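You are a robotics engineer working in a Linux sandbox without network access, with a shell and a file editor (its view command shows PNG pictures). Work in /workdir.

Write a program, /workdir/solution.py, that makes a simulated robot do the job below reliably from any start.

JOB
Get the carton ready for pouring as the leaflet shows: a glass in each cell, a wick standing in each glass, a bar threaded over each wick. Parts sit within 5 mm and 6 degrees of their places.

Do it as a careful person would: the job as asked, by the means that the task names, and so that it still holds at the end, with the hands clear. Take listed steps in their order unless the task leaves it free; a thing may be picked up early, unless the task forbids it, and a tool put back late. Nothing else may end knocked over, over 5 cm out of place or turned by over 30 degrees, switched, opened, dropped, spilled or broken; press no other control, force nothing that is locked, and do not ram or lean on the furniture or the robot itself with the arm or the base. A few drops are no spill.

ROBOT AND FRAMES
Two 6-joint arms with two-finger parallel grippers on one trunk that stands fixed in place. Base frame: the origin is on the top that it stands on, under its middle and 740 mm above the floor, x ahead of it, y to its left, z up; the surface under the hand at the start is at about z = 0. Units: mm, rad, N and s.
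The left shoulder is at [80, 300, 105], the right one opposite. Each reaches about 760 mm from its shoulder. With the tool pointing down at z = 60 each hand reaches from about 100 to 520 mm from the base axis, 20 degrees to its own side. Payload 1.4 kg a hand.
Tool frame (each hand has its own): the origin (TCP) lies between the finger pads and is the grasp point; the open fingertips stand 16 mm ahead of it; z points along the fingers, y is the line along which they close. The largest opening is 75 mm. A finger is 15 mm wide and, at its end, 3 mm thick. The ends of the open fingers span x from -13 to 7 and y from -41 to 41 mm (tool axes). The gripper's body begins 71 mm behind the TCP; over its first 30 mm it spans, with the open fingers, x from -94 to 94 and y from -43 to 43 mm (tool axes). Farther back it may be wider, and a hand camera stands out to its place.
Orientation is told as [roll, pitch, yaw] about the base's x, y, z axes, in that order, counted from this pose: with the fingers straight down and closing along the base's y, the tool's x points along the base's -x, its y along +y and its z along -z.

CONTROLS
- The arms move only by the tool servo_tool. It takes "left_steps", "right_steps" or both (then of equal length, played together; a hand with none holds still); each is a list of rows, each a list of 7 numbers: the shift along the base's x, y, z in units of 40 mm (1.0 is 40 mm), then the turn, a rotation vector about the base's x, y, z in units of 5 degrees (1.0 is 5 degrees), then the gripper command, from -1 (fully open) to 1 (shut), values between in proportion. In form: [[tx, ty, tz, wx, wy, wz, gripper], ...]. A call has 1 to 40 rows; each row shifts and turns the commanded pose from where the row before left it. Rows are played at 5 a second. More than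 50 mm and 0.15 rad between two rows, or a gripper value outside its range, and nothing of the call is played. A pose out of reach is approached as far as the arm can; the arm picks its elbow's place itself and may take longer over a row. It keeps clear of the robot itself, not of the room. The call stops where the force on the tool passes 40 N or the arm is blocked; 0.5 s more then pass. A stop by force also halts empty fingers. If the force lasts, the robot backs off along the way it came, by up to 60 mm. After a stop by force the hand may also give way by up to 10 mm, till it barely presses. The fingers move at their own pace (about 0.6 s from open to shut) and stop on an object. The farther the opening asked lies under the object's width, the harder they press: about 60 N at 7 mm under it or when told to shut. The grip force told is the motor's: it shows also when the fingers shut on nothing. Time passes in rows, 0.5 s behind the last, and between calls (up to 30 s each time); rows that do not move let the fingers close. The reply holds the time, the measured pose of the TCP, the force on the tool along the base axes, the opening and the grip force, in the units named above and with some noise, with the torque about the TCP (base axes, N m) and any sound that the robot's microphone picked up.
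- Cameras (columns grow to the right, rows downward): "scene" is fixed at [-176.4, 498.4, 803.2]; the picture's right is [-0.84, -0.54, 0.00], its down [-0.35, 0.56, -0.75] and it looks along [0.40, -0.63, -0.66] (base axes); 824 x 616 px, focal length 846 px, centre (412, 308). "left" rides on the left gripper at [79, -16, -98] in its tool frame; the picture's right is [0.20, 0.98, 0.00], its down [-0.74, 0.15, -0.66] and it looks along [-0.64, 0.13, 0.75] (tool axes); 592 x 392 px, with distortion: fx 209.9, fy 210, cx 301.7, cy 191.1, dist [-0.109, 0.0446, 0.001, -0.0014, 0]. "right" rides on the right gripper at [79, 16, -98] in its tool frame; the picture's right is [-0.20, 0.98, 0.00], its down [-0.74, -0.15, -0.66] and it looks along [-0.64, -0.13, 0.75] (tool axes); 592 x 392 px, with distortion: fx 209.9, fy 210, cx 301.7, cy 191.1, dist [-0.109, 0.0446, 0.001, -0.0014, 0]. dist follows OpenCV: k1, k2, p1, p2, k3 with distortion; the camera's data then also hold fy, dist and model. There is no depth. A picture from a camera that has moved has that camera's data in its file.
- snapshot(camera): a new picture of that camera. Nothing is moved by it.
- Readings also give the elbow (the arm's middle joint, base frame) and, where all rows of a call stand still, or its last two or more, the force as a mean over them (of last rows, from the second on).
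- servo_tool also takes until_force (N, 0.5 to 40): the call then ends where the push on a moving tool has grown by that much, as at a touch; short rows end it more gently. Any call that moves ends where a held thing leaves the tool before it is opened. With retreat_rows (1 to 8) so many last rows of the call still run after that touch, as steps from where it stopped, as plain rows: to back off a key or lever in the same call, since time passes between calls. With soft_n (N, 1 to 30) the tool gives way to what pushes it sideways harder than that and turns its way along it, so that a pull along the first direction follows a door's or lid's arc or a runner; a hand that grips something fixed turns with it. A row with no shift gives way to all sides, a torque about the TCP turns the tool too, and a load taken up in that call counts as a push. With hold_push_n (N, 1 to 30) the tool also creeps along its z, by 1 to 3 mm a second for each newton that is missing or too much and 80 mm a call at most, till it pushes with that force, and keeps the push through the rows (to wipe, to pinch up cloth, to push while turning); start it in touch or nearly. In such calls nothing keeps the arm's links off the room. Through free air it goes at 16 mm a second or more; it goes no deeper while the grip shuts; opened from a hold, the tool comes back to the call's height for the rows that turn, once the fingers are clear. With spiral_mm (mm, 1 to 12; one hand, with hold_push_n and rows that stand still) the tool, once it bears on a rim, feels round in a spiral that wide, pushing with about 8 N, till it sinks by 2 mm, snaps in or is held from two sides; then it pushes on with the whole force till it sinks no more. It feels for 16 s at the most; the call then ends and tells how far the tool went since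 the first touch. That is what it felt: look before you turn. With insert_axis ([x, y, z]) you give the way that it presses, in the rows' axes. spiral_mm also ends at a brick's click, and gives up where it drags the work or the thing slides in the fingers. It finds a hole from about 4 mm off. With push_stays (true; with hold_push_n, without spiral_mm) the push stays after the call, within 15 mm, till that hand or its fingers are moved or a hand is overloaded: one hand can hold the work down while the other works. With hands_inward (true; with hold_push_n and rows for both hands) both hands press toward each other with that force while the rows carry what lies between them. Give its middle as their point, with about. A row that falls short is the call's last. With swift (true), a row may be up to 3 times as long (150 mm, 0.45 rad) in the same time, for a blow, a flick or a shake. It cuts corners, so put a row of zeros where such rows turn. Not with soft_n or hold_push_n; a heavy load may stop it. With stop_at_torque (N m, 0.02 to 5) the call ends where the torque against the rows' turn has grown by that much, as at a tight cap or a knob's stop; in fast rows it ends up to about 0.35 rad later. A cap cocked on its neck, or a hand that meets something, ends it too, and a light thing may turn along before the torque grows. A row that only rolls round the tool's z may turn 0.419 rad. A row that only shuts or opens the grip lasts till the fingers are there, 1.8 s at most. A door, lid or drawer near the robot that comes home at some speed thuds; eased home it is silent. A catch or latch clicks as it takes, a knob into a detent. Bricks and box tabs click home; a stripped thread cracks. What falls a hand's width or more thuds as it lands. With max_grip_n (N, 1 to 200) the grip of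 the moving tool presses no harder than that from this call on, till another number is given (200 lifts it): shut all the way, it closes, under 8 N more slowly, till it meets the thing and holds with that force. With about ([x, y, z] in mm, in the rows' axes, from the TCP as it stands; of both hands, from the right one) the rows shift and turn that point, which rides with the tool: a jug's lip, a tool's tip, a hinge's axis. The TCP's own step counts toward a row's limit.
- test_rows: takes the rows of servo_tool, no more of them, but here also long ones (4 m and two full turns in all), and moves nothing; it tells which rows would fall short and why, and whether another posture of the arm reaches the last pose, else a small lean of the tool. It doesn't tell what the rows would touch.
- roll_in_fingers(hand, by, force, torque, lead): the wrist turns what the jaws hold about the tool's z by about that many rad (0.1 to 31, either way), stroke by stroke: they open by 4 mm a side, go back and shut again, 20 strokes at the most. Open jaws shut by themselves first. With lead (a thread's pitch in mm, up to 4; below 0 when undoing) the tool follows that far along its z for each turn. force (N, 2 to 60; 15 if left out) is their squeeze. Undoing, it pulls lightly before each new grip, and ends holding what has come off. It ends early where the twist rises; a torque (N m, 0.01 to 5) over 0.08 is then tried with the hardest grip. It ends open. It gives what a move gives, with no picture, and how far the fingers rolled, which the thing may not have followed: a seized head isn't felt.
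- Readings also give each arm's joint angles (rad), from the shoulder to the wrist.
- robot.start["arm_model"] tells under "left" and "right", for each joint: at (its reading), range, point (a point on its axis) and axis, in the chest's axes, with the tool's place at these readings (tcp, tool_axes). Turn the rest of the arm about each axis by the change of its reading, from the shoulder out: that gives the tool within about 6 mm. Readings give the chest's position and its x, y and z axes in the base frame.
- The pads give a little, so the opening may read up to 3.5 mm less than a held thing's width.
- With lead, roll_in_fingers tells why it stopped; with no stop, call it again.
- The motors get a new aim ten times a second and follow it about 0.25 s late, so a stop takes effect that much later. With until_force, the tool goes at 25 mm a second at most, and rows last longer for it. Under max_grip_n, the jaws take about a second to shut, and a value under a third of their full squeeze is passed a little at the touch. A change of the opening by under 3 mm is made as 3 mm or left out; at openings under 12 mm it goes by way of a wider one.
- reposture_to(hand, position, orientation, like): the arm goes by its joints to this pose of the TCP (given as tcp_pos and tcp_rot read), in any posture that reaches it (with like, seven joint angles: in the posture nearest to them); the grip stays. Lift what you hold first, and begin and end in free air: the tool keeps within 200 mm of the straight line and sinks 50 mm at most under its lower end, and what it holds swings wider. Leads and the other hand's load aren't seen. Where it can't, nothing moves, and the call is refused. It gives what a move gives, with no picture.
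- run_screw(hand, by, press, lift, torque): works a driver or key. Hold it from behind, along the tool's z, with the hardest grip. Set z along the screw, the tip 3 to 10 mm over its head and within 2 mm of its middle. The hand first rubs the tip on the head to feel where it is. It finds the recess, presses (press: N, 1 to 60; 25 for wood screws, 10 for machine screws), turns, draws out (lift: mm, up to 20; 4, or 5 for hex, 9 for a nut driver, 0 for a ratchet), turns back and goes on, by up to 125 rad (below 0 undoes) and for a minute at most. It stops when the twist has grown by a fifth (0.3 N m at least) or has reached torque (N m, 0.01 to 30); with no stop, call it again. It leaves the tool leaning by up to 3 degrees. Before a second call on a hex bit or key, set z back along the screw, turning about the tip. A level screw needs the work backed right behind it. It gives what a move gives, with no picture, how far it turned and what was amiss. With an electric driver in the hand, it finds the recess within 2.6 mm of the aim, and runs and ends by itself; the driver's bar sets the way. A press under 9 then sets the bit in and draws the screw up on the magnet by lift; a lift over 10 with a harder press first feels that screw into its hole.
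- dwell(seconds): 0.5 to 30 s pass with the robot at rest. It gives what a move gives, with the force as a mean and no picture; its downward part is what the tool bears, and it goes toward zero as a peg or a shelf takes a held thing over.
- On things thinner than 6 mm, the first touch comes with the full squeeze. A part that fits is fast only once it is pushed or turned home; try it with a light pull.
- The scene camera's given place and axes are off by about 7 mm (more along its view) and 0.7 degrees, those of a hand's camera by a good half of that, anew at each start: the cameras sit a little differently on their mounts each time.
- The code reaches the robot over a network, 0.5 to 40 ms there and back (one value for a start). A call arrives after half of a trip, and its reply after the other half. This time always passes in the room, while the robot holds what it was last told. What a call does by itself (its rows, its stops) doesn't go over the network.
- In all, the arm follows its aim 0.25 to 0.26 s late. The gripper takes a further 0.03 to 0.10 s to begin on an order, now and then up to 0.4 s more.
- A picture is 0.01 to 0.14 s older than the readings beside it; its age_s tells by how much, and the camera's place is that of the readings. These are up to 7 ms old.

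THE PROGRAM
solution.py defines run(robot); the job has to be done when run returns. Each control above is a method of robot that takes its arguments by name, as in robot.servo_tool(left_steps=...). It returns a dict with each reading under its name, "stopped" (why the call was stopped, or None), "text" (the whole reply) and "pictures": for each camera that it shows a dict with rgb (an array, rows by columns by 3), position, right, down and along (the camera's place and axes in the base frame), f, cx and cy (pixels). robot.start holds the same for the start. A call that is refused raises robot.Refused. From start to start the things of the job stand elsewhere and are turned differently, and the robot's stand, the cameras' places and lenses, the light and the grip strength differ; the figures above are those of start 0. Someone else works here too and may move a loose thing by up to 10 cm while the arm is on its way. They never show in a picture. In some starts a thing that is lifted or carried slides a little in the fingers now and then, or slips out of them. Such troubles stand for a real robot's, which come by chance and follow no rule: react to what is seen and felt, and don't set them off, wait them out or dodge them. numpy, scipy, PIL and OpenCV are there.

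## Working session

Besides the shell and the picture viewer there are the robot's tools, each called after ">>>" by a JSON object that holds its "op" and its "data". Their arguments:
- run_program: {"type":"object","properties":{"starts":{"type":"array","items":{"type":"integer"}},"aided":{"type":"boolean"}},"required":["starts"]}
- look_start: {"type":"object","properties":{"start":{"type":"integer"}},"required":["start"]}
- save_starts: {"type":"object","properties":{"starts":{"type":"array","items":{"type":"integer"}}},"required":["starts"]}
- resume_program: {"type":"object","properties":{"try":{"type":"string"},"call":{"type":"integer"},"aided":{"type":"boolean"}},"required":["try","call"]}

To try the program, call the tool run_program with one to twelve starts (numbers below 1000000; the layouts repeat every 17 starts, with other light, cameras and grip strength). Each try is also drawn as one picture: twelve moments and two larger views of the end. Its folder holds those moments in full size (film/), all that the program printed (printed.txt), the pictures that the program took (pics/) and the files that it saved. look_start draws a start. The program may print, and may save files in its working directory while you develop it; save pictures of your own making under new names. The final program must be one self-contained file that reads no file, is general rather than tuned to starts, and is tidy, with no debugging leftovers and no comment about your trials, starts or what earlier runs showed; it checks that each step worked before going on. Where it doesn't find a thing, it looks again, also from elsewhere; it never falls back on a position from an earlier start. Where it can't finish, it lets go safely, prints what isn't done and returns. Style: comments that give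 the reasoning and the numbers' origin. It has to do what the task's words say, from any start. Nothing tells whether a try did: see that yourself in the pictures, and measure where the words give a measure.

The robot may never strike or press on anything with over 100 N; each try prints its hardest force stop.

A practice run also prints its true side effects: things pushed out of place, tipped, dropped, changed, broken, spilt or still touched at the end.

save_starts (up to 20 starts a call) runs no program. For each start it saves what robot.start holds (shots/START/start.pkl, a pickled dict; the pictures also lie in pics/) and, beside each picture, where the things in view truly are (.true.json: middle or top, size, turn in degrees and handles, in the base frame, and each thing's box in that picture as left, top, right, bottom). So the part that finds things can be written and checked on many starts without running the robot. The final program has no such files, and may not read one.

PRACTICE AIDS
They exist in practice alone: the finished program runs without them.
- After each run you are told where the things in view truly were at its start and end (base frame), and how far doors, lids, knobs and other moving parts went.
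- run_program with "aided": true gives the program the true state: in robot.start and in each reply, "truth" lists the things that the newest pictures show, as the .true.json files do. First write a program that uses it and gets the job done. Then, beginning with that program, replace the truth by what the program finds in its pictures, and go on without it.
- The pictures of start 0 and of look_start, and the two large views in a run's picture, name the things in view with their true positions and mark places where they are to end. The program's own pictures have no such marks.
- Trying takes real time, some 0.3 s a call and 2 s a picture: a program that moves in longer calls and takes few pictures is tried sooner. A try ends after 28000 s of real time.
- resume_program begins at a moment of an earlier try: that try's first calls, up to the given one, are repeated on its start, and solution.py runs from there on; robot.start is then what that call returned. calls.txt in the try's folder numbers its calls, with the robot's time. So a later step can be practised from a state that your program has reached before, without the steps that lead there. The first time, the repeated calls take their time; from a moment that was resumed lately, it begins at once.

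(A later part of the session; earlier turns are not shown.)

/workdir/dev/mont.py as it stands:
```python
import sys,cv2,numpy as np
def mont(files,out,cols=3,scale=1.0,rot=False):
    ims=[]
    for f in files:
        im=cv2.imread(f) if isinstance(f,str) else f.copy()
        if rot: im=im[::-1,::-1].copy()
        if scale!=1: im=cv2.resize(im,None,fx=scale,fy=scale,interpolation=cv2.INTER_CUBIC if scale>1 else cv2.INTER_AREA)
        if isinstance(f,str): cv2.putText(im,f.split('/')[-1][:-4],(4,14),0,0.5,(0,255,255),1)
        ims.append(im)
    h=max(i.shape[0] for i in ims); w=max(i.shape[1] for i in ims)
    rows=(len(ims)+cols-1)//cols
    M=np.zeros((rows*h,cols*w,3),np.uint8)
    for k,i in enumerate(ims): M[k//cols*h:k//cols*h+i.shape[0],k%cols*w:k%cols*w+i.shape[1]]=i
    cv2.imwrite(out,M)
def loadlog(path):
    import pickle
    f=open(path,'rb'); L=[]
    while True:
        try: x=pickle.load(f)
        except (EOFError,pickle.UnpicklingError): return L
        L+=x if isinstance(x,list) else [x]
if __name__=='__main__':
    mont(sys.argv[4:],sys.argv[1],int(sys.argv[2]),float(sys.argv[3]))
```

>>> {"op": "run_program", "data": {"starts": [6000,6001,6002,6003,6004,6005], "aided": false}}

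```text
start 6000: the program ran to its end; ended at 843 s after 587 calls; force stops 0; side effects: none; picture: runs/036_start6000/film.png
truly, at the start (base frame, mm): petal glass middle [133.0, 18.0, 21.0], turned -90.0 degrees; long wick middle [275.0, -315.0, 59.0], turned -90.0 degrees; centring bar middle [275.0, -415.0, 28.0], turned -90.0 degrees; petal glass middle [284.0, 40.0, 43.0], turned -130.0 degrees; long wick middle [335.0, -315.0, 59.0], turned -90.0 degrees; centring bar middle [335.0, -415.0, 28.0], turned -90.0 degrees; petal glass middle [373.0, 229.0, 43.0], turned 62.0 degrees; long wick middle [395.0, -315.0, 59.0], turned -90.0 degrees; centring bar middle [395.0, -415.0, 28.0], turned -90.0 degrees; petal glass middle [471.0, -168.0, 43.0], turned -106.0 degrees; long wick middle [455.0, -315.0, 59.0], turned -90.0 degrees; centring bar middle [455.0, -415.0, 28.0], turned -90.0 degrees; pouring carton middle [365.0, -120.0, 30.0], turned -90.0 degrees; dark grey work board middle [365.0, -120.0, 14.0], turned -90.0 degrees; wicking leaflet middle [635.0, -120.0, 133.0], turned -90.0 degrees
truly, at the end (base frame, mm): petal glass middle [365.0, -89.0, 46.0], turned 45.0 degrees; long wick middle [364.0, -213.0, 69.0], turned -75.0 degrees; centring bar middle [365.0, -213.0, 79.0], turned 0.0 degrees; petal glass middle [364.0, -213.0, 46.0], turned -90.0 degrees; long wick middle [365.0, -89.0, 69.0], turned -44.0 degrees; centring bar middle [366.0, -150.0, 79.0], turned 0.0 degrees; petal glass middle [365.0, -26.0, 46.0], turned -135.0 degrees; long wick middle [365.0, -151.0, 69.0], turned -59.0 degrees; centring bar middle [365.0, -89.0, 79.0], turned 0.0 degrees; petal glass middle [366.0, -151.0, 46.0], turned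 -135.0 degrees; centring bar middle [365.0, -26.0, 79.0], turned 1.0 degrees; pouring carton middle [365.0, -120.0, 30.0], turned -90.0 degrees; dark grey work board middle [365.0, -120.0, 14.0], turned -90.0 degrees; wicking leaflet middle [635.0, -120.0, 133.0], turned -90.0 degrees
The carton is ready.

start 6001: the program ran to its end; ended at 772 s after 531 calls; force stops 0; side effects: none; picture: runs/036_start6001/film.png
truly, at the start (base frame, mm): petal glass middle [248.0, 32.0, 43.0], turned -2.0 degrees; long wick middle [225.0, -365.0, 59.0], turned -90.0 degrees; centring bar middle [225.0, -465.0, 28.0], turned -90.0 degrees; petal glass middle [156.0, 25.0, 43.0], turned 49.0 degrees; long wick middle [285.0, -365.0, 59.0], turned -90.0 degrees; centring bar middle [285.0, -465.0, 28.0], turned -90.0 degrees; petal glass middle [313.0, 172.0, 43.0], turned 80.0 degrees; long wick middle [345.0, -365.0, 59.0], turned -90.0 degrees; centring bar middle [345.0, -465.0, 28.0], turned -90.0 degrees; petal glass middle [410.0, -97.0, 43.0], turned -88.0 degrees; long wick middle [405.0, -365.0, 59.0], turned -90.0 degrees; centring bar middle [405.0, -465.0, 28.0], turned -90.0 degrees; pouring carton middle [315.0, -170.0, 30.0], turned -90.0 degrees; dark grey work board middle [315.0, -170.0, 14.0], turned -90.0 degrees; wicking leaflet middle [590.0, -198.0, 133.0], turned -90.0 degrees
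truly, at the end (base frame, mm): petal glass middle [316.0, -263.0, 46.0], turned -46.0 degrees; long wick middle [315.0, -263.0, 69.0], turned -68.0 degrees; centring bar middle [316.0, -263.0, 79.0], turned 0.0 degrees; petal glass middle [315.0, -139.0, 46.0], turned 45.0 degrees; long wick middle [315.0, -78.0, 69.0], turned -38.0 degrees; centring bar middle [315.0, -201.0, 79.0], turned 0.0 degrees; petal glass middle [315.0, -77.0, 46.0], turned 90.0 degrees; long wick middle [314.0, -139.0, 69.0], turned -43.0 degrees; centring bar middle [315.0, -139.0, 79.0], turned 0.0 degrees; petal glass middle [315.0, -201.0, 46.0], turned -45.0 degrees; long wick middle [315.0, -201.0, 69.0], turned -59.0 degrees; centring bar middle [315.0, -78.0, 79.0], turned 0.0 degrees; pouring carton middle [315.0, -170.0, 30.0], turned -90.0 degrees; dark grey work board middle [315.0, -170.0, 14.0], turned -90.0 degrees; wicking leaflet middle [590.0, -198.0, 133.0], turned -90.0 degrees
A step failed: the right arm stopped in row 8 (right hand): the held thing left the tool; the commanded pose is now the measured one
The carton is ready.

start 6002: the program ran to its end; ended at 737 s after 529 calls; force stops 0; side effects: none; picture: runs/036_start6002/film.png
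truly, at the start (base frame, mm): petal glass middle [219.0, 134.0, 43.0], turned 166.0 degrees; long wick middle [275.0, -315.0, 59.0], turned -90.0 degrees; centring bar middle [275.0, -415.0, 28.0], turned -90.0 degrees; petal glass middle [278.0, -164.0, 43.0], turned -120.0 degrees; long wick middle [335.0, -315.0, 59.0], turned -90.0 degrees; centring bar middle [335.0, -415.0, 28.0], turned -90.0 degrees; petal glass middle [389.0, 207.0, 43.0], turned 160.0 degrees; long wick middle [395.0, -315.0, 59.0], turned -90.0 degrees; centring bar middle [395.0, -415.0, 28.0], turned -90.0 degrees; petal glass middle [494.0, -183.0, 43.0], turned -73.0 degrees; long wick middle [455.0, -315.0, 59.0], turned -90.0 degrees; centring bar middle [455.0, -415.0, 28.0], turned -90.0 degrees; pouring carton middle [365.0, -120.0, 30.0], turned -90.0 degrees; dark grey work board middle [365.0, -120.0, 14.0], turned -90.0 degrees; wicking leaflet middle [640.0, -129.0, 133.0], turned -91.0 degrees
truly, at the end (base frame, mm): petal glass middle [366.0, -88.0, 46.0], turned 90.0 degrees; long wick middle [365.0, -213.0, 69.0], turned -74.0 degrees; centring bar middle [365.0, -213.0, 79.0], turned 0.0 degrees; petal glass middle [365.0, -213.0, 46.0], turned -45.0 degrees; long wick middle [365.0, -152.0, 69.0], turned -63.0 degrees; centring bar middle [365.0, -152.0, 79.0], turned 0.0 degrees; petal glass middle [365.0, -26.0, 46.0], turned -45.0 degrees; long wick middle [365.0, -88.0, 69.0], turned -65.0 degrees; centring bar middle [366.0, -89.0, 79.0], turned 0.0 degrees; petal glass middle [365.0, -152.0, 46.0], turned 90.0 degrees; long wick middle [365.0, -26.0, 69.0], turned -42.0 degrees; centring bar middle [365.0, -26.0, 79.0], turned 0.0 degrees; pouring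 carton middle [365.0, -120.0, 30.0], turned -90.0 degrees; dark grey work board middle [365.0, -120.0, 14.0], turned -90.0 degrees; wicking leaflet middle [640.0, -129.0, 133.0], turned -91.0 degrees
The carton is ready.

start 6003: the program ran to its end; ended at 748 s after 532 calls; force stops 0; side effects: none; picture: runs/036_start6003/film.png
truly, at the start (base frame, mm): petal glass middle [307.0, 159.0, 43.0], turned -54.0 degrees; long wick middle [275.0, -415.0, 59.0], turned -90.0 degrees; centring bar middle [275.0, -515.0, 28.0], turned -90.0 degrees; petal glass middle [263.0, -29.0, 43.0], turned -115.0 degrees; long wick middle [335.0, -415.0, 59.0], turned -90.0 degrees; centring bar middle [335.0, -515.0, 28.0], turned -90.0 degrees; petal glass middle [402.0, 127.0, 43.0], turned -130.0 degrees; long wick middle [395.0, -415.0, 59.0], turned -90.0 degrees; centring bar middle [395.0, -515.0, 28.0], turned -90.0 degrees; petal glass middle [463.0, -79.0, 43.0], turned 75.0 degrees; long wick middle [455.0, -415.0, 59.0], turned -90.0 degrees; centring bar middle [455.0, -515.0, 28.0], turned -90.0 degrees; pouring carton middle [365.0, -220.0, 30.0], turned -90.0 degrees; dark grey work board middle [365.0, -220.0, 14.0], turned -90.0 degrees
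truly, at the end (base frame, mm): petal glass middle [365.0, -127.0, 46.0], turned 136.0 degrees; long wick middle [366.0, -188.0, 69.0], turned -46.0 degrees; centring bar middle [365.0, -251.0, 79.0], turned 0.0 degrees; petal glass middle [365.0, -312.0, 46.0], turned -180.0 degrees; long wick middle [365.0, -250.0, 69.0], turned -62.0 degrees; centring bar middle [366.0, -188.0, 79.0], turned 0.0 degrees; petal glass middle [366.0, -188.0, 46.0], turned -90.0 degrees; long wick middle [366.0, -313.0, 69.0], turned -82.0 degrees; centring bar middle [365.0, -313.0, 79.0], turned 0.0 degrees; petal glass middle [366.0, -251.0, 46.0], turned 45.0 degrees; long wick middle [365.0, -127.0, 69.0], turned -56.0 degrees; centring bar middle [365.0, -127.0, 79.0], turned 1.0 degrees; pouring carton middle [365.0, -220.0, 30.0], turned -90.0 degrees; dark grey work board middle [365.0, -220.0, 14.0], turned -90.0 degrees; wicking leaflet middle [635.0, -220.0, 133.0], turned -90.0 degrees
The carton is ready.

start 6004: the program ran to its end; ended at 815 s after 579 calls; force stops 0; side effects: none; picture: runs/036_start6004/film.png
truly, at the start (base frame, mm): petal glass middle [258.0, 211.0, 21.0], turned 172.0 degrees; long wick middle [275.0, -415.0, 59.0], turned -90.0 degrees; centring bar middle [275.0, -515.0, 28.0], turned -90.0 degrees; petal glass middle [266.0, -89.0, 43.0], turned 87.0 degrees; long wick middle [335.0, -415.0, 59.0], turned -90.0 degrees; centring bar middle [335.0, -515.0, 28.0], turned -90.0 degrees; petal glass middle [496.0, 122.0, 43.0], turned 104.0 degrees; long wick middle [395.0, -415.0, 59.0], turned -90.0 degrees; centring bar middle [395.0, -515.0, 28.0], turned -90.0 degrees; petal glass middle [364.0, -10.0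, 43.0], turned -58.0 degrees; long wick middle [455.0, -415.0, 59.0], turned -90.0 degrees; centring bar middle [455.0, -515.0, 28.0], turned -90.0 degrees; pouring carton middle [365.0, -220.0, 30.0], turned -90.0 degrees; dark grey work board middle [365.0, -220.0, 14.0], turned -90.0 degrees
truly, at the end (base frame, mm): petal glass middle [365.0, -189.0, 46.0], turned 46.0 degrees; long wick middle [365.0, -313.0, 69.0], turned -63.0 degrees; centring bar middle [366.0, -313.0, 79.0], turned 1.0 degrees; petal glass middle [366.0, -313.0, 46.0], turned 45.0 degrees; long wick middle [364.0, -188.0, 69.0], turned -52.0 degrees; centring bar middle [364.0, -189.0, 79.0], turned 0.0 degrees; petal glass middle [364.0, -127.0, 46.0], turned 89.0 degrees; long wick middle [364.0, -127.0, 69.0], turned -42.0 degrees; centring bar middle [366.0, -251.0, 79.0], turned 0.0 degrees; petal glass middle [365.0, -251.0, 46.0], turned 90.0 degrees; long wick middle [365.0, -250.0, 69.0], turned -73.0 degrees; centring bar middle [364.0, -127.0, 79.0], turned -1.0 degrees; pouring carton middle [365.0, -220.0, 30.0], turned -90.0 degrees; dark grey work board middle [365.0, -220.0, 14.0], turned -90.0 degrees; wicking leaflet middle [637.0, -199.0, 133.0], turned -90.0 degrees
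The carton is ready.

start 6005: the program ran to its end; ended at 719 s after 535 calls; force stops 0; side effects: none; picture: runs/036_start6005/film.png
truly, at the start (base frame, mm): petal glass middle [285.0, 36.0, 43.0], turned -14.0 degrees; long wick middle [225.0, -365.0, 59.0], turned -90.0 degrees; centring bar middle [225.0, -465.0, 28.0], turned -90.0 degrees; petal glass middle [195.0, -89.0, 43.0], turned 178.0 degrees; long wick middle [285.0, -365.0, 59.0], turned -90.0 degrees; centring bar middle [285.0, -465.0, 28.0], turned -90.0 degrees; petal glass middle [330.0, 141.0, 43.0], turned 62.0 degrees; long wick middle [345.0, -365.0, 59.0], turned -90.0 degrees; centring bar middle [345.0, -465.0, 28.0], turned -90.0 degrees; petal glass middle [396.0, -157.0, 43.0], turned -164.0 degrees; long wick middle [405.0, -365.0, 59.0], turned -90.0 degrees; centring bar middle [405.0, -465.0, 28.0], turned -90.0 degrees; pouring carton middle [315.0, -170.0, 30.0], turned -90.0 degrees; dark grey work board middle [315.0, -170.0, 14.0], turned -90.0 degrees
truly, at the end (base frame, mm): petal glass middle [314.0, -264.0, 46.0], turned 45.0 degrees; long wick middle [314.0, -263.0, 69.0], turned -51.0 degrees; centring bar middle [315.0, -263.0, 79.0], turned 0.0 degrees; petal glass middle [316.0, -138.0, 46.0], turned -136.0 degrees; long wick middle [315.0, -139.0, 69.0], turned -42.0 degrees; centring bar middle [316.0, -201.0, 79.0], turned 0.0 degrees; petal glass middle [316.0, -77.0, 46.0], turned 45.0 degrees; long wick middle [315.0, -202.0, 69.0], turned -56.0 degrees; centring bar middle [316.0, -139.0, 79.0], turned 0.0 degrees; petal glass middle [316.0, -202.0, 46.0], turned -90.0 degrees; long wick middle [316.0, -77.0, 69.0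], turned -28.0 degrees; centring bar middle [316.0, -77.0, 79.0], turned 0.0 degrees; pouring carton middle [315.0, -170.0, 30.0], turned -90.0 degrees; dark grey work board middle [315.0, -170.0, 14.0], turned -90.0 degrees; wicking leaflet middle [585.0, -170.0, 133.0], turned -90.0 degrees
The carton is ready.
```

```bash
cd /workdir && ls runs/036_start6000/pics | tail -8; ls runs/036_start6000/film; grep -n -i "left the tool" runs/036_start6001/calls.txt | cut -c1-300; tail -5 runs/036_start6001/calls.txt | cut -c1-200
```

```text
609_right.json
609_right.png
611_right.json
611_right.png
613_right.json
613_right.png
614_scene.json
614_scene.png
00_0s.png
01_318s.png
02_458s.png
03_542s.png
04_581s.png
05_654s.png
06_704s.png
07_740s.png
08_753s.png
09_785s.png
10_799s.png
11_843s.png
527 748.5 s snapshot
528 751.0 s servo_tool
529 751.1 s snapshot
530 751.2 s snapshot
531 771.9 s servo_tool
```

View /workdir/runs/036_start6000/film.png

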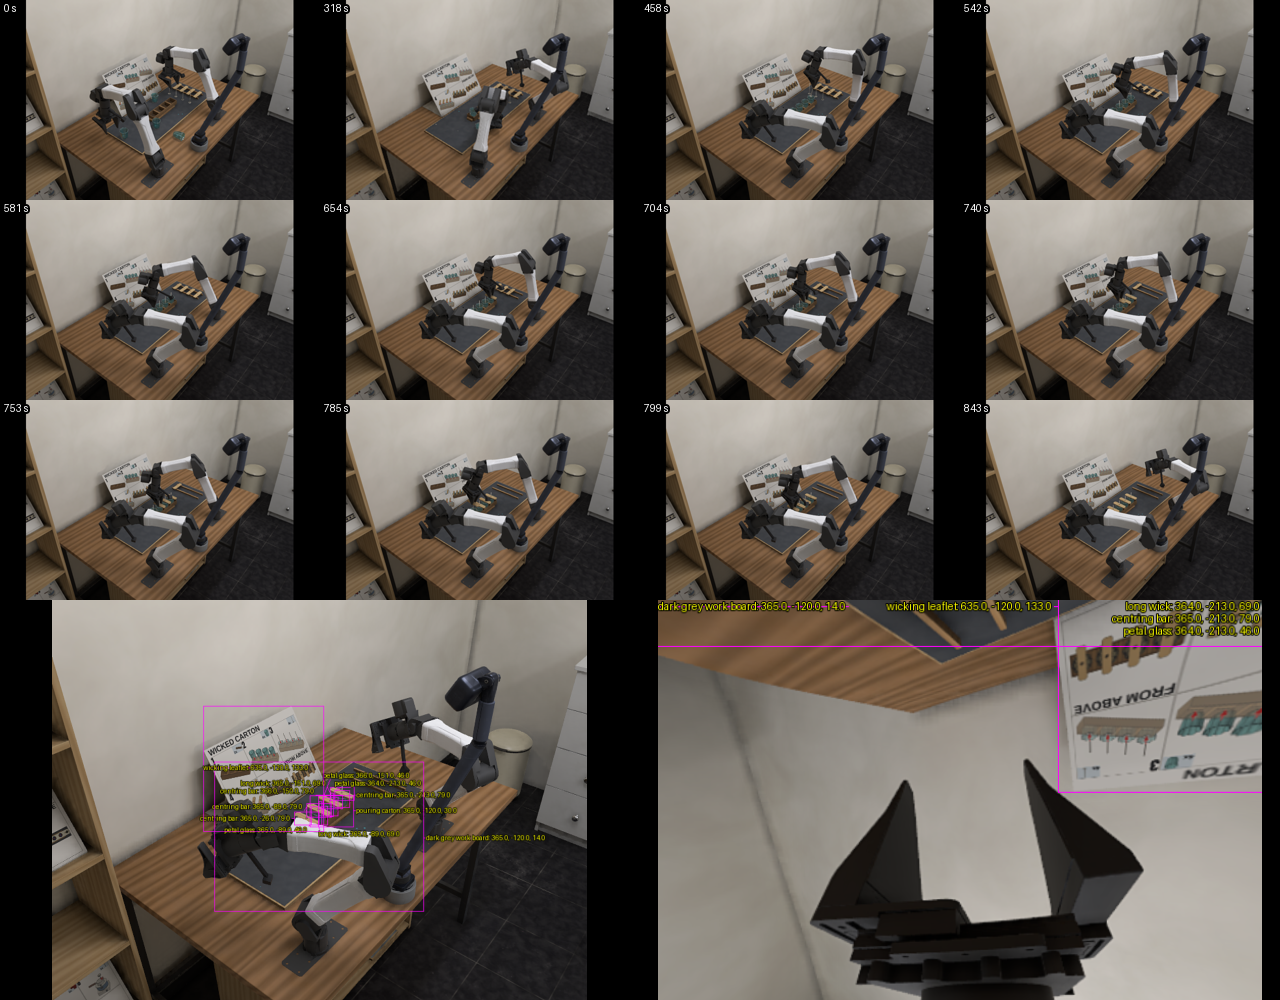

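```bash
cd /workdir && python3 dev/mont.py /tmp/m.png 2 1.3 runs/036_start6000/pics/609_right.png runs/036_start6000/pics/611_right.png runs/036_start6000/pics/613_right.png runs/036_start6000/pics/607_right.png; cat runs/036_start6001/printed.txt; awk '{print $1,$2,$4}' runs/036_start6001/calls.txt | sed -n 1,5p; ls runs/036_start6001/
```

```text
A step failed: the right arm stopped in row 8 (right hand): the held thing left the tool; the commanded pose is now the measured one
The carton is ready.
1 4.8 servo_tool
2 8.5 servo_tool
3 8.5 snapshot
4 11.4 servo_tool
5 11.5 snapshot
calls.txt
film
film.png
pics
printed.txt
solution.py
```

View /tmp/m.png

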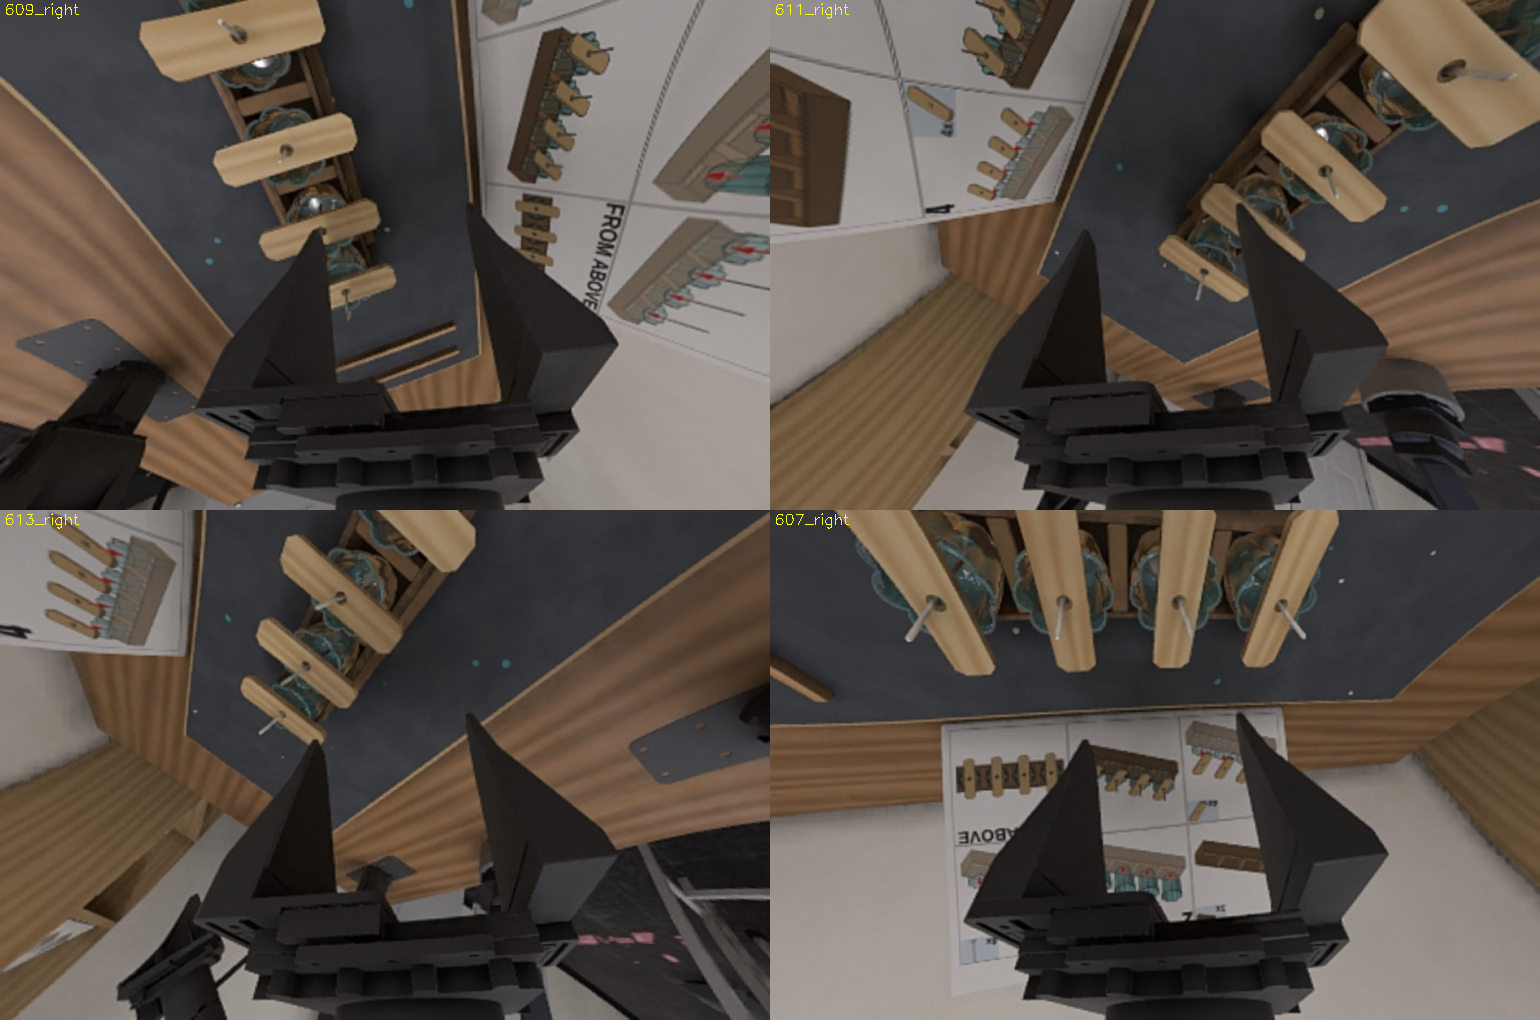

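View /workdir/runs/036_start6001/film.png

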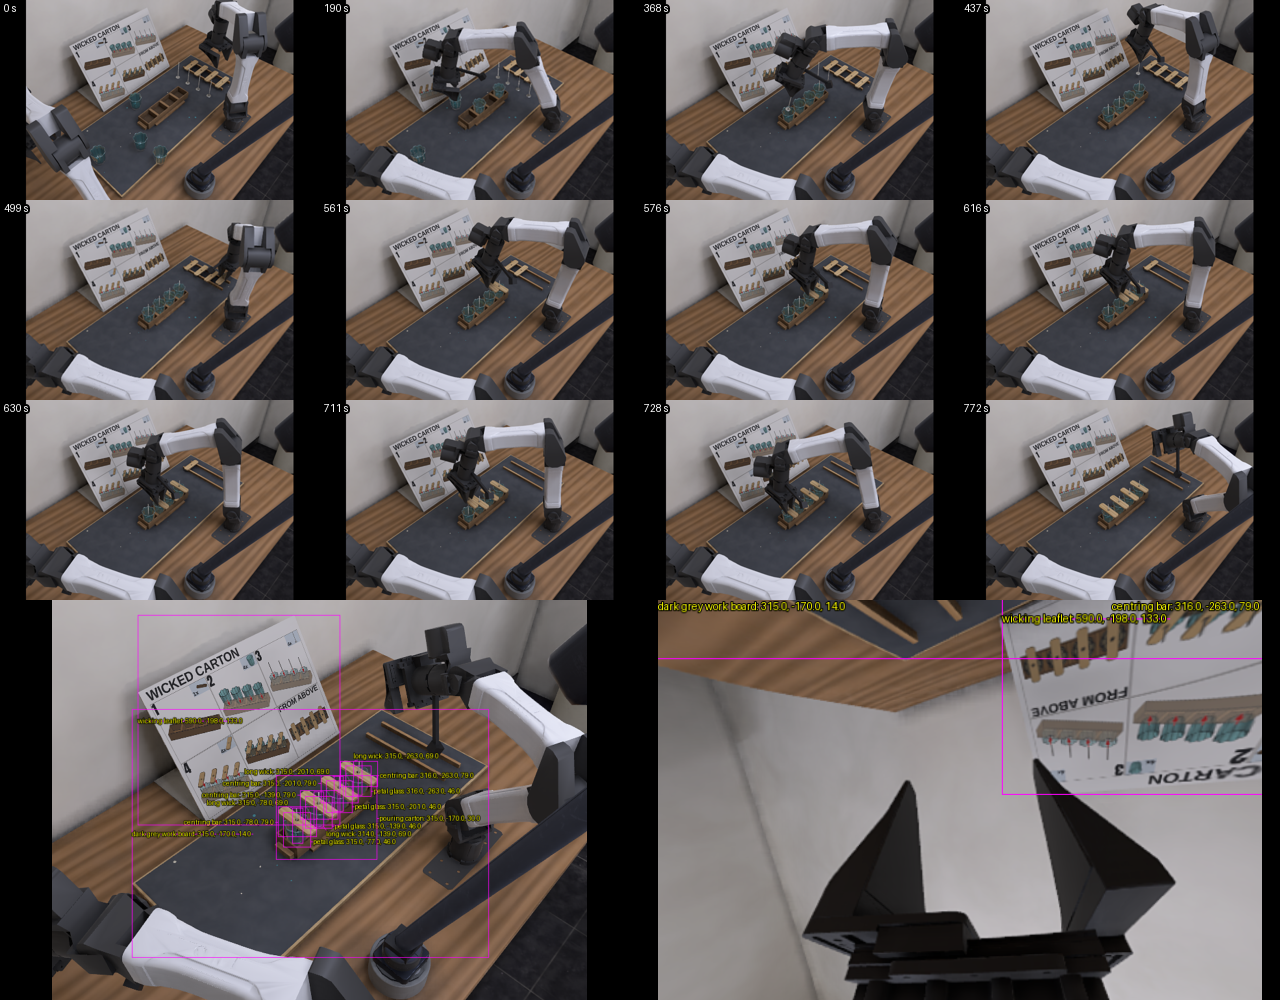

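```bash
cd /workdir && awk '$2>630 && $2<715' runs/036_start6001/calls.txt | tr '\n' ';' | cut -c1-2500; echo; ls runs/036_start6001/pics/*scene.png | tail -40 | xargs -n1 basename | tr '\n' ' '
```

```text
453 630.1 s snapshot;454 631.9 s servo_tool;455 635.2 s servo_tool;456 635.3 s snapshot;457 636.8 s servo_tool;458 641.0 s servo_tool;459 641.0 s snapshot;460 643.0 s servo_tool;461 644.6 s servo_tool;462 646.1 s servo_tool;463 646.1 s snapshot;464 648.1 s servo_tool;465 649.7 s servo_tool;466 649.7 s snapshot;467 652.1 s servo_tool;468 652.9 s servo_tool;469 654.9 s servo_tool;470 655.7 s reposture_to;471 656.8 s servo_tool;472 657.8 s servo_tool;473 662.1 s servo_tool;474 664.0 s servo_tool;475 666.8 s servo_tool;476 666.9 s snapshot;477 669.2 s servo_tool;478 669.2 s snapshot;479 674.1 s servo_tool;480 674.1 s snapshot;481 677.9 s servo_tool;482 677.9 s snapshot;483 678.0 s snapshot;484 685.2 s servo_tool;485 685.9 s servo_tool;486 691.8 s servo_tool;487 691.8 s snapshot;488 693.6 s servo_tool;489 693.7 s snapshot;490 695.7 s servo_tool;491 695.7 s snapshot;492 697.9 s servo_tool;493 698.7 s servo_tool;494 701.0 s servo_tool;495 701.1 s snapshot;496 701.1 s snapshot;497 710.6 s servo_tool;498 710.6 s snapshot;499 710.7 s snapshot;500 711.8 s snapshot;501 711.9 s snapshot;502 714.9 s servo_tool;503 714.9 s snapshot;

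336_scene.png 339_scene.png 342_scene.png 355_scene.png 370_scene.png 373_scene.png 375_scene.png 381_scene.png 385_scene.png 388_scene.png 391_scene.png 394_scene.png 397_scene.png 412_scene.png 415_scene.png 417_scene.png 423_scene.png 426_scene.png 429_scene.png 432_scene.png 435_scene.png 438_scene.png 455_scene.png 458_scene.png 460_scene.png 463_scene.png 466_scene.png 469_scene.png 474_scene.png 477_scene.png 508_scene.png 521_scene.png 524_scene.png 526_scene.png 529_scene.png 532_scene.png 535_scene.png 539_scene.png 542_scene.png 555_scene.png 
```

```bash
cd /workdir && ls runs/036_start6001/pics/*.png | xargs -n1 basename | awk -F_ '$1>=484 && $1<=526' | tr '\n' ' '; python3 dev/mont.py /tmp/m.png 4 0.65 $(ls runs/036_start6001/pics/*.png | awk -F'/' '{n=substr($NF,1,3)+0; if(n>=486 && n<=521) print}' | grep right | head -12)
```

```text
487_right.png 490_right.png 501_right.png 503_right.png 505_right.png 507_right.png 508_scene.png 512_right.png 514_right.png 516_right.png 520_right.png 521_scene.png 523_right.png 524_scene.png 525_right.png 526_scene.png 
```

View /tmp/m.png

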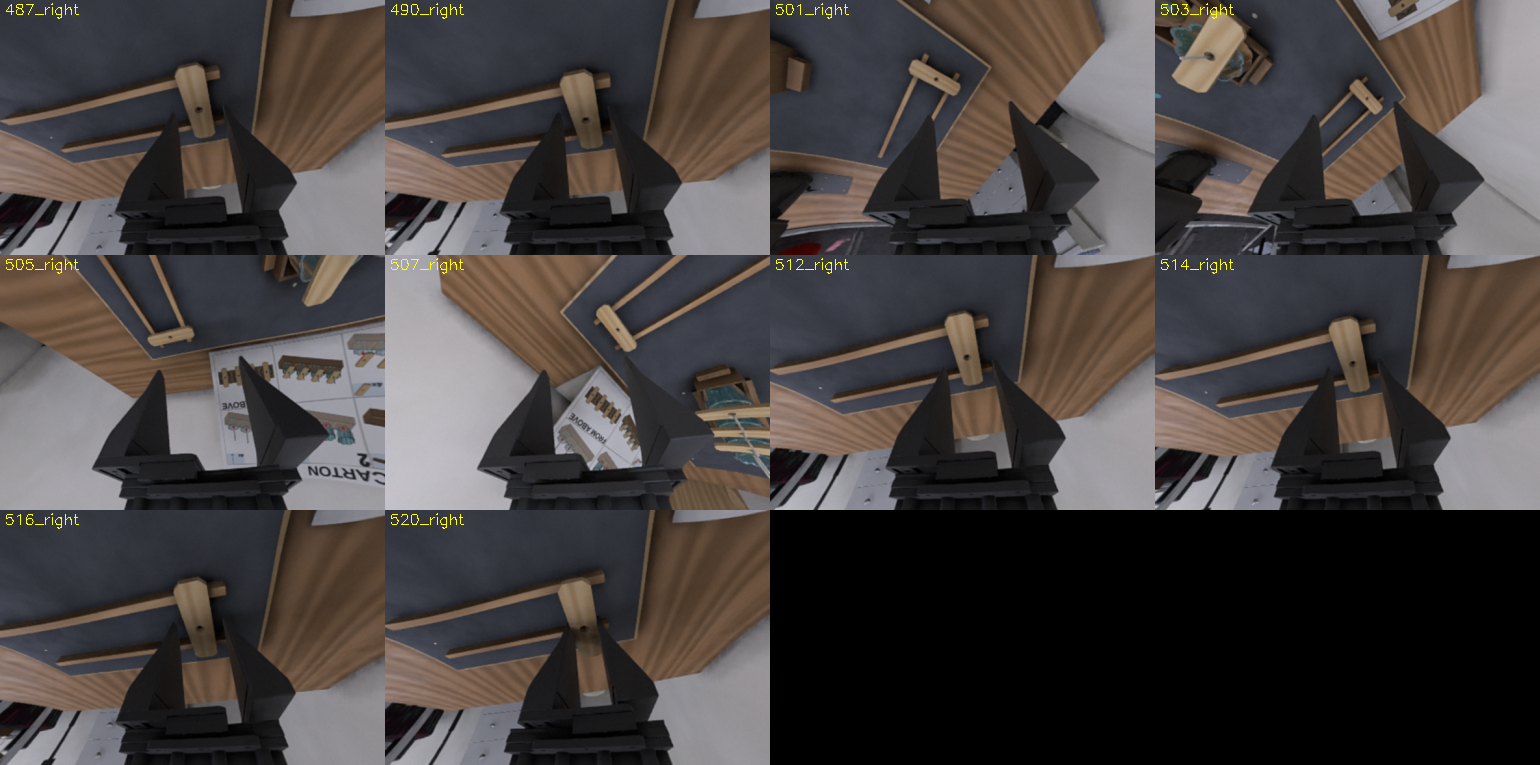

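>>> {"op": "run_program", "data": {"starts": [6006,6007,6008,6009,6010,6011], "aided": false}}

```text
start 6006: the program ran to its end; ended at 738 s after 534 calls; force stops 0; side effects: none; picture: runs/037_start6006/film.png
truly, at the start (base frame, mm): petal glass middle [279.0, -1.0, 43.0], turned -43.0 degrees; long wick middle [275.0, -365.0, 59.0], turned -90.0 degrees; centring bar middle [275.0, -465.0, 28.0], turned -90.0 degrees; petal glass middle [285.0, -127.0, 43.0], turned 138.0 degrees; long wick middle [335.0, -365.0, 59.0], turned -90.0 degrees; centring bar middle [335.0, -465.0, 28.0], turned -90.0 degrees; petal glass middle [407.0, 89.0, 43.0], turned -145.0 degrees; long wick middle [395.0, -365.0, 59.0], turned -90.0 degrees; centring bar middle [395.0, -465.0, 28.0], turned -90.0 degrees; petal glass middle [499.0, -13.0, 43.0], turned -91.0 degrees; long wick middle [455.0, -365.0, 59.0], turned -90.0 degrees; centring bar middle [455.0, -465.0, 28.0], turned -90.0 degrees; pouring carton middle [365.0, -170.0, 30.0], turned -90.0 degrees; dark grey work board middle [365.0, -170.0, 14.0], turned -90.0 degrees
truly, at the end (base frame, mm): petal glass middle [365.0, -263.0, 46.0], turned -90.0 degrees; long wick middle [365.0, -263.0, 69.0], turned -62.0 degrees; centring bar middle [365.0, -264.0, 79.0], turned 1.0 degrees; petal glass middle [366.0, -76.0, 46.0], turned 135.0 degrees; long wick middle [364.0, -200.0, 69.0], turned -57.0 degrees; centring bar middle [365.0, -201.0, 79.0], turned 0.0 degrees; petal glass middle [365.0, -139.0, 46.0], turned -89.0 degrees; long wick middle [366.0, -76.0, 69.0], turned -43.0 degrees; centring bar middle [365.0, -139.0, 79.0], turned 0.0 degrees; petal glass middle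 [365.0, -201.0, 46.0], turned -134.0 degrees; long wick middle [364.0, -139.0, 69.0], turned -53.0 degrees; centring bar middle [366.0, -76.0, 79.0], turned 0.0 degrees; pouring carton middle [365.0, -170.0, 30.0], turned -90.0 degrees; dark grey work board middle [365.0, -170.0, 14.0], turned -90.0 degrees; wicking leaflet middle [635.0, -170.0, 133.0], turned -90.0 degrees
The carton is ready.

start 6007: the program ran to its end; ended at 742 s after 505 calls; force stops 0; side effects: none; picture: runs/037_start6007/film.png
truly, at the start (base frame, mm): petal glass middle [222.0, 173.0, 43.0], turned 135.0 degrees; long wick middle [275.0, -365.0, 59.0], turned -90.0 degrees; centring bar middle [275.0, -465.0, 28.0], turned -90.0 degrees; petal glass middle [306.0, 14.0, 43.0], turned 128.0 degrees; long wick middle [335.0, -365.0, 59.0], turned -90.0 degrees; centring bar middle [335.0, -465.0, 28.0], turned -90.0 degrees; petal glass middle [483.0, 148.0, 43.0], turned -166.0 degrees; long wick middle [395.0, -365.0, 59.0], turned -90.0 degrees; centring bar middle [395.0, -465.0, 28.0], turned -90.0 degrees; petal glass middle [494.0, -210.0, 43.0], turned 99.0 degrees; long wick middle [455.0, -365.0, 59.0], turned -90.0 degrees; centring bar middle [455.0, -465.0, 28.0], turned -90.0 degrees; pouring carton middle [365.0, -170.0, 30.0], turned -90.0 degrees; dark grey work board middle [365.0, -170.0, 14.0], turned -90.0 degrees
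truly, at the end (base frame, mm): petal glass middle [365.0, -139.0, 46.0], turned -89.0 degrees; long wick middle [365.0, -263.0, 69.0], turned -53.0 degrees; centring bar middle [365.0, -262.0, 79.0], turned 0.0 degrees; petal glass middle [365.0, -263.0, 46.0], turned 90.0 degrees; long wick middle [365.0, -200.0, 69.0], turned -69.0 degrees; centring bar middle [365.0, -200.0, 79.0], turned 0.0 degrees; petal glass middle [365.0, -78.0, 46.0], turned 135.0 degrees; long wick middle [365.0, -138.0, 69.0], turned -43.0 degrees; centring bar middle [365.0, -138.0, 79.0], turned 0.0 degrees; petal glass middle [365.0, -200.0, 46.0], turned 90.0 degrees; long wick middle [365.0, -77.0, 69.0], turned -46.0 degrees; centring bar middle [364.0, -77.0, 79.0], turned 0.0 degrees; pouring carton middle [365.0, -170.0, 30.0], turned -90.0 degrees; dark grey work board middle [365.0, -170.0, 14.0], turned -90.0 degrees; wicking leaflet middle [635.0, -170.0, 133.0], turned -90.0 degrees
The carton is ready.

start 6008: the program ran to its end; ended at 862 s after 612 calls; force stops 0; side effects: none; picture: runs/037_start6008/film.png
truly, at the start (base frame, mm): petal glass middle [326.0, 209.0, 43.0], turned -61.0 degrees; long wick middle [275.0, -315.0, 59.0], turned -90.0 degrees; centring bar middle [275.0, -415.0, 28.0], turned -90.0 degrees; petal glass middle [286.0, 70.0, 43.0], turned 62.0 degrees; long wick middle [335.0, -315.0, 59.0], turned -90.0 degrees; centring bar middle [335.0, -415.0, 28.0], turned -90.0 degrees; petal glass middle [506.0, 190.0, 43.0], turned -15.0 degrees; long wick middle [395.0, -315.0, 59.0], turned -90.0 degrees; centring bar middle [395.0, -415.0, 28.0], turned -90.0 degrees; petal glass middle [440.0, -164.0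, 43.0], turned 161.0 degrees; long wick middle [455.0, -315.0, 59.0], turned -90.0 degrees; centring bar middle [455.0, -415.0, 28.0], turned -90.0 degrees; pouring carton middle [365.0, -120.0, 30.0], turned -90.0 degrees; dark grey work board middle [365.0, -120.0, 14.0], turned -90.0 degrees; wicking leaflet middle [642.0, -101.0, 133.0], turned -90.0 degrees
truly, at the end (base frame, mm): petal glass middle [365.0, -88.0, 46.0], turned 46.0 degrees; long wick middle [366.0, -213.0, 69.0], turned -64.0 degrees; centring bar middle [365.0, -213.0, 79.0], turned 0.0 degrees; petal glass middle [365.0, -150.0, 46.0], turned 90.0 degrees; long wick middle [364.0, -151.0, 69.0], turned -46.0 degrees; centring bar middle [365.0, -151.0, 79.0], turned 0.0 degrees; petal glass middle [365.0, -25.0, 46.0], turned -45.0 degrees; long wick middle [365.0, -90.0, 69.0], turned -60.0 degrees; centring bar middle [365.0, -90.0, 79.0], turned -1.0 degrees; petal glass middle [365.0, -212.0, 46.0], turned -135.0 degrees; long wick middle [364.0, -26.0, 69.0], turned -45.0 degrees; centring bar middle [365.0, -26.0, 79.0], turned 0.0 degrees; pouring carton middle [365.0, -120.0, 30.0], turned -90.0 degrees; dark grey work board middle [365.0, -120.0, 14.0], turned -90.0 degrees; wicking leaflet middle [642.0, -101.0, 133.0], turned -90.0 degrees
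A step failed: the glass is not where it should be
The carton is ready.

start 6009: the program ran to its end; ended at 729 s after 530 calls; force stops 0; side effects: none; picture: runs/037_start6009/film.png
truly, at the start (base frame, mm): petal glass middle [173.0, 37.0, 43.0], turned 74.0 degrees; long wick middle [225.0, -415.0, 59.0], turned -90.0 degrees; centring bar middle [225.0, -515.0, 28.0], turned -90.0 degrees; petal glass middle [229.0, -46.0, 43.0], turned 9.0 degrees; long wick middle [285.0, -415.0, 59.0], turned -90.0 degrees; centring bar middle [285.0, -515.0, 28.0], turned -90.0 degrees; petal glass middle [384.0, 144.0, 43.0], turned -75.0 degrees; long wick middle [345.0, -415.0, 59.0], turned -90.0 degrees; centring bar middle [345.0, -515.0, 28.0], turned -90.0 degrees; petal glass middle [396.0, -243.0, 43.0], turned 126.0 degrees; long wick middle [405.0, -415.0, 59.0], turned -90.0 degrees; centring bar middle [405.0, -515.0, 28.0], turned -90.0 degrees; pouring carton middle [315.0, -220.0, 30.0], turned -90.0 degrees; dark grey work board middle [315.0, -220.0, 14.0], turned -90.0 degrees
truly, at the end (base frame, mm): petal glass middle [315.0, -126.0, 46.0], turned 91.0 degrees; long wick middle [316.0, -313.0, 69.0], turned -44.0 degrees; centring bar middle [316.0, -251.0, 79.0], turned 0.0 degrees; petal glass middle [316.0, -189.0, 46.0], turned -45.0 degrees; long wick middle [315.0, -252.0, 69.0], turned -59.0 degrees; centring bar middle [316.0, -189.0, 79.0], turned 0.0 degrees; petal glass middle [315.0, -251.0, 46.0], turned -45.0 degrees; long wick middle [315.0, -189.0, 69.0], turned -48.0 degrees; centring bar middle [315.0, -313.0, 79.0], turned 0.0 degrees; petal glass middle [315.0, -312.0, 46.0], turned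 45.0 degrees; long wick middle [315.0, -125.0, 69.0], turned -41.0 degrees; centring bar middle [315.0, -126.0, 79.0], turned 0.0 degrees; pouring carton middle [316.0, -220.0, 30.0], turned -90.0 degrees; dark grey work board middle [315.0, -220.0, 14.0], turned -90.0 degrees; wicking leaflet middle [589.0, -233.0, 133.0], turned -89.0 degrees
The carton is ready.

start 6010: the program ran to its end; ended at 762 s after 561 calls; force stops 0; side effects: none; picture: runs/037_start6010/film.png
truly, at the start (base frame, mm): petal glass middle [331.0, 175.0, 43.0], turned -126.0 degrees; long wick middle [275.0, -265.0, 59.0], turned -90.0 degrees; centring bar middle [275.0, -365.0, 28.0], turned -90.0 degrees; petal glass middle [235.0, -149.0, 43.0], turned -85.0 degrees; long wick middle [335.0, -265.0, 59.0], turned -90.0 degrees; centring bar middle [335.0, -365.0, 28.0], turned -90.0 degrees; petal glass middle [403.0, 277.0, 43.0], turned -98.0 degrees; long wick middle [395.0, -265.0, 59.0], turned -90.0 degrees; centring bar middle [395.0, -365.0, 28.0], turned -90.0 degrees; petal glass middle [447.0, 125.0, 43.0], turned 172.0 degrees; long wick middle [455.0, -265.0, 59.0], turned -90.0 degrees; centring bar middle [455.0, -365.0, 28.0], turned -90.0 degrees; pouring carton middle [365.0, -70.0, 30.0], turned -90.0 degrees; dark grey work board middle [365.0, -70.0, 14.0], turned -90.0 degrees; wicking leaflet middle [635.0, -70.0, 133.0], turned -90.0 degrees
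truly, at the end (base frame, mm): petal glass middle [365.0, 23.0, 46.0], turned -180.0 degrees; long wick middle [364.0, -162.0, 69.0], turned -78.0 degrees; centring bar middle [365.0, -162.0, 79.0], turned 0.0 degrees; petal glass middle [365.0, -162.0, 46.0], turned -45.0 degrees; long wick middle [364.0, -101.0, 69.0], turned -78.0 degrees; centring bar middle [365.0, -101.0, 79.0], turned -1.0 degrees; petal glass middle [365.0, -101.0, 46.0], turned 179.0 degrees; long wick middle [365.0, -40.0, 69.0], turned -47.0 degrees; centring bar middle [365.0, -40.0, 79.0], turned 0.0 degrees; petal glass middle [365.0, -39.0, 46.0], turned 90.0 degrees; long wick middle [364.0, 23.0, 69.0], turned -55.0 degrees; centring bar middle [365.0, 23.0, 79.0], turned 0.0 degrees; pouring carton middle [365.0, -70.0, 30.0], turned -90.0 degrees; dark grey work board middle [365.0, -70.0, 14.0], turned -90.0 degrees
The carton is ready.

start 6011: the program ran to its end; ended at 796 s after 545 calls; force stops 0; side effects: none; picture: runs/037_start6011/film.png
truly, at the start (base frame, mm): petal glass middle [264.0, -38.0, 43.0], turned 47.0 degrees; long wick middle [275.0, -415.0, 59.0], turned -90.0 degrees; centring bar middle [275.0, -515.0, 28.0], turned -90.0 degrees; petal glass middle [220.0, 51.0, 43.0], turned 109.0 degrees; long wick middle [335.0, -415.0, 59.0], turned -90.0 degrees; centring bar middle [335.0, -515.0, 28.0], turned -90.0 degrees; petal glass middle [500.0, 121.0, 43.0], turned 125.0 degrees; long wick middle [395.0, -415.0, 59.0], turned -90.0 degrees; centring bar middle [395.0, -515.0, 28.0], turned -90.0 degrees; petal glass middle [491.0, -43.0, 43.0], turned -74.0 degrees; long wick middle [455.0, -415.0, 59.0], turned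 -90.0 degrees; centring bar middle [455.0, -515.0, 28.0], turned -90.0 degrees; pouring carton middle [365.0, -220.0, 30.0], turned -90.0 degrees; dark grey work board middle [365.0, -220.0, 14.0], turned -90.0 degrees
truly, at the end (base frame, mm): petal glass middle [366.0, -313.0, 46.0], turned 45.0 degrees; long wick middle [365.0, -190.0, 69.0], turned -48.0 degrees; centring bar middle [365.0, -313.0, 79.0], turned 0.0 degrees; petal glass middle [365.0, -251.0, 46.0], turned 0.0 degrees; long wick middle [365.0, -251.0, 69.0], turned -65.0 degrees; centring bar middle [365.0, -250.0, 79.0], turned 0.0 degrees; petal glass middle [366.0, -127.0, 46.0], turned 45.0 degrees; long wick middle [365.0, -313.0, 69.0], turned -84.0 degrees; centring bar middle [366.0, -190.0, 79.0], turned 0.0 degrees; petal glass middle [365.0, -190.0, 46.0], turned 46.0 degrees; long wick middle [365.0, -128.0, 69.0], turned -39.0 degrees; centring bar middle [365.0, -127.0, 79.0], turned 0.0 degrees; pouring carton middle [365.0, -220.0, 30.0], turned -90.0 degrees; dark grey work board middle [365.0, -220.0, 14.0], turned -90.0 degrees; wicking leaflet middle [635.0, -220.0, 133.0], turned -90.0 degrees
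A step failed: the right arm stopped in row 13 (right hand): the held thing left the tool; the commanded pose is now the measured one
The carton is ready.
```

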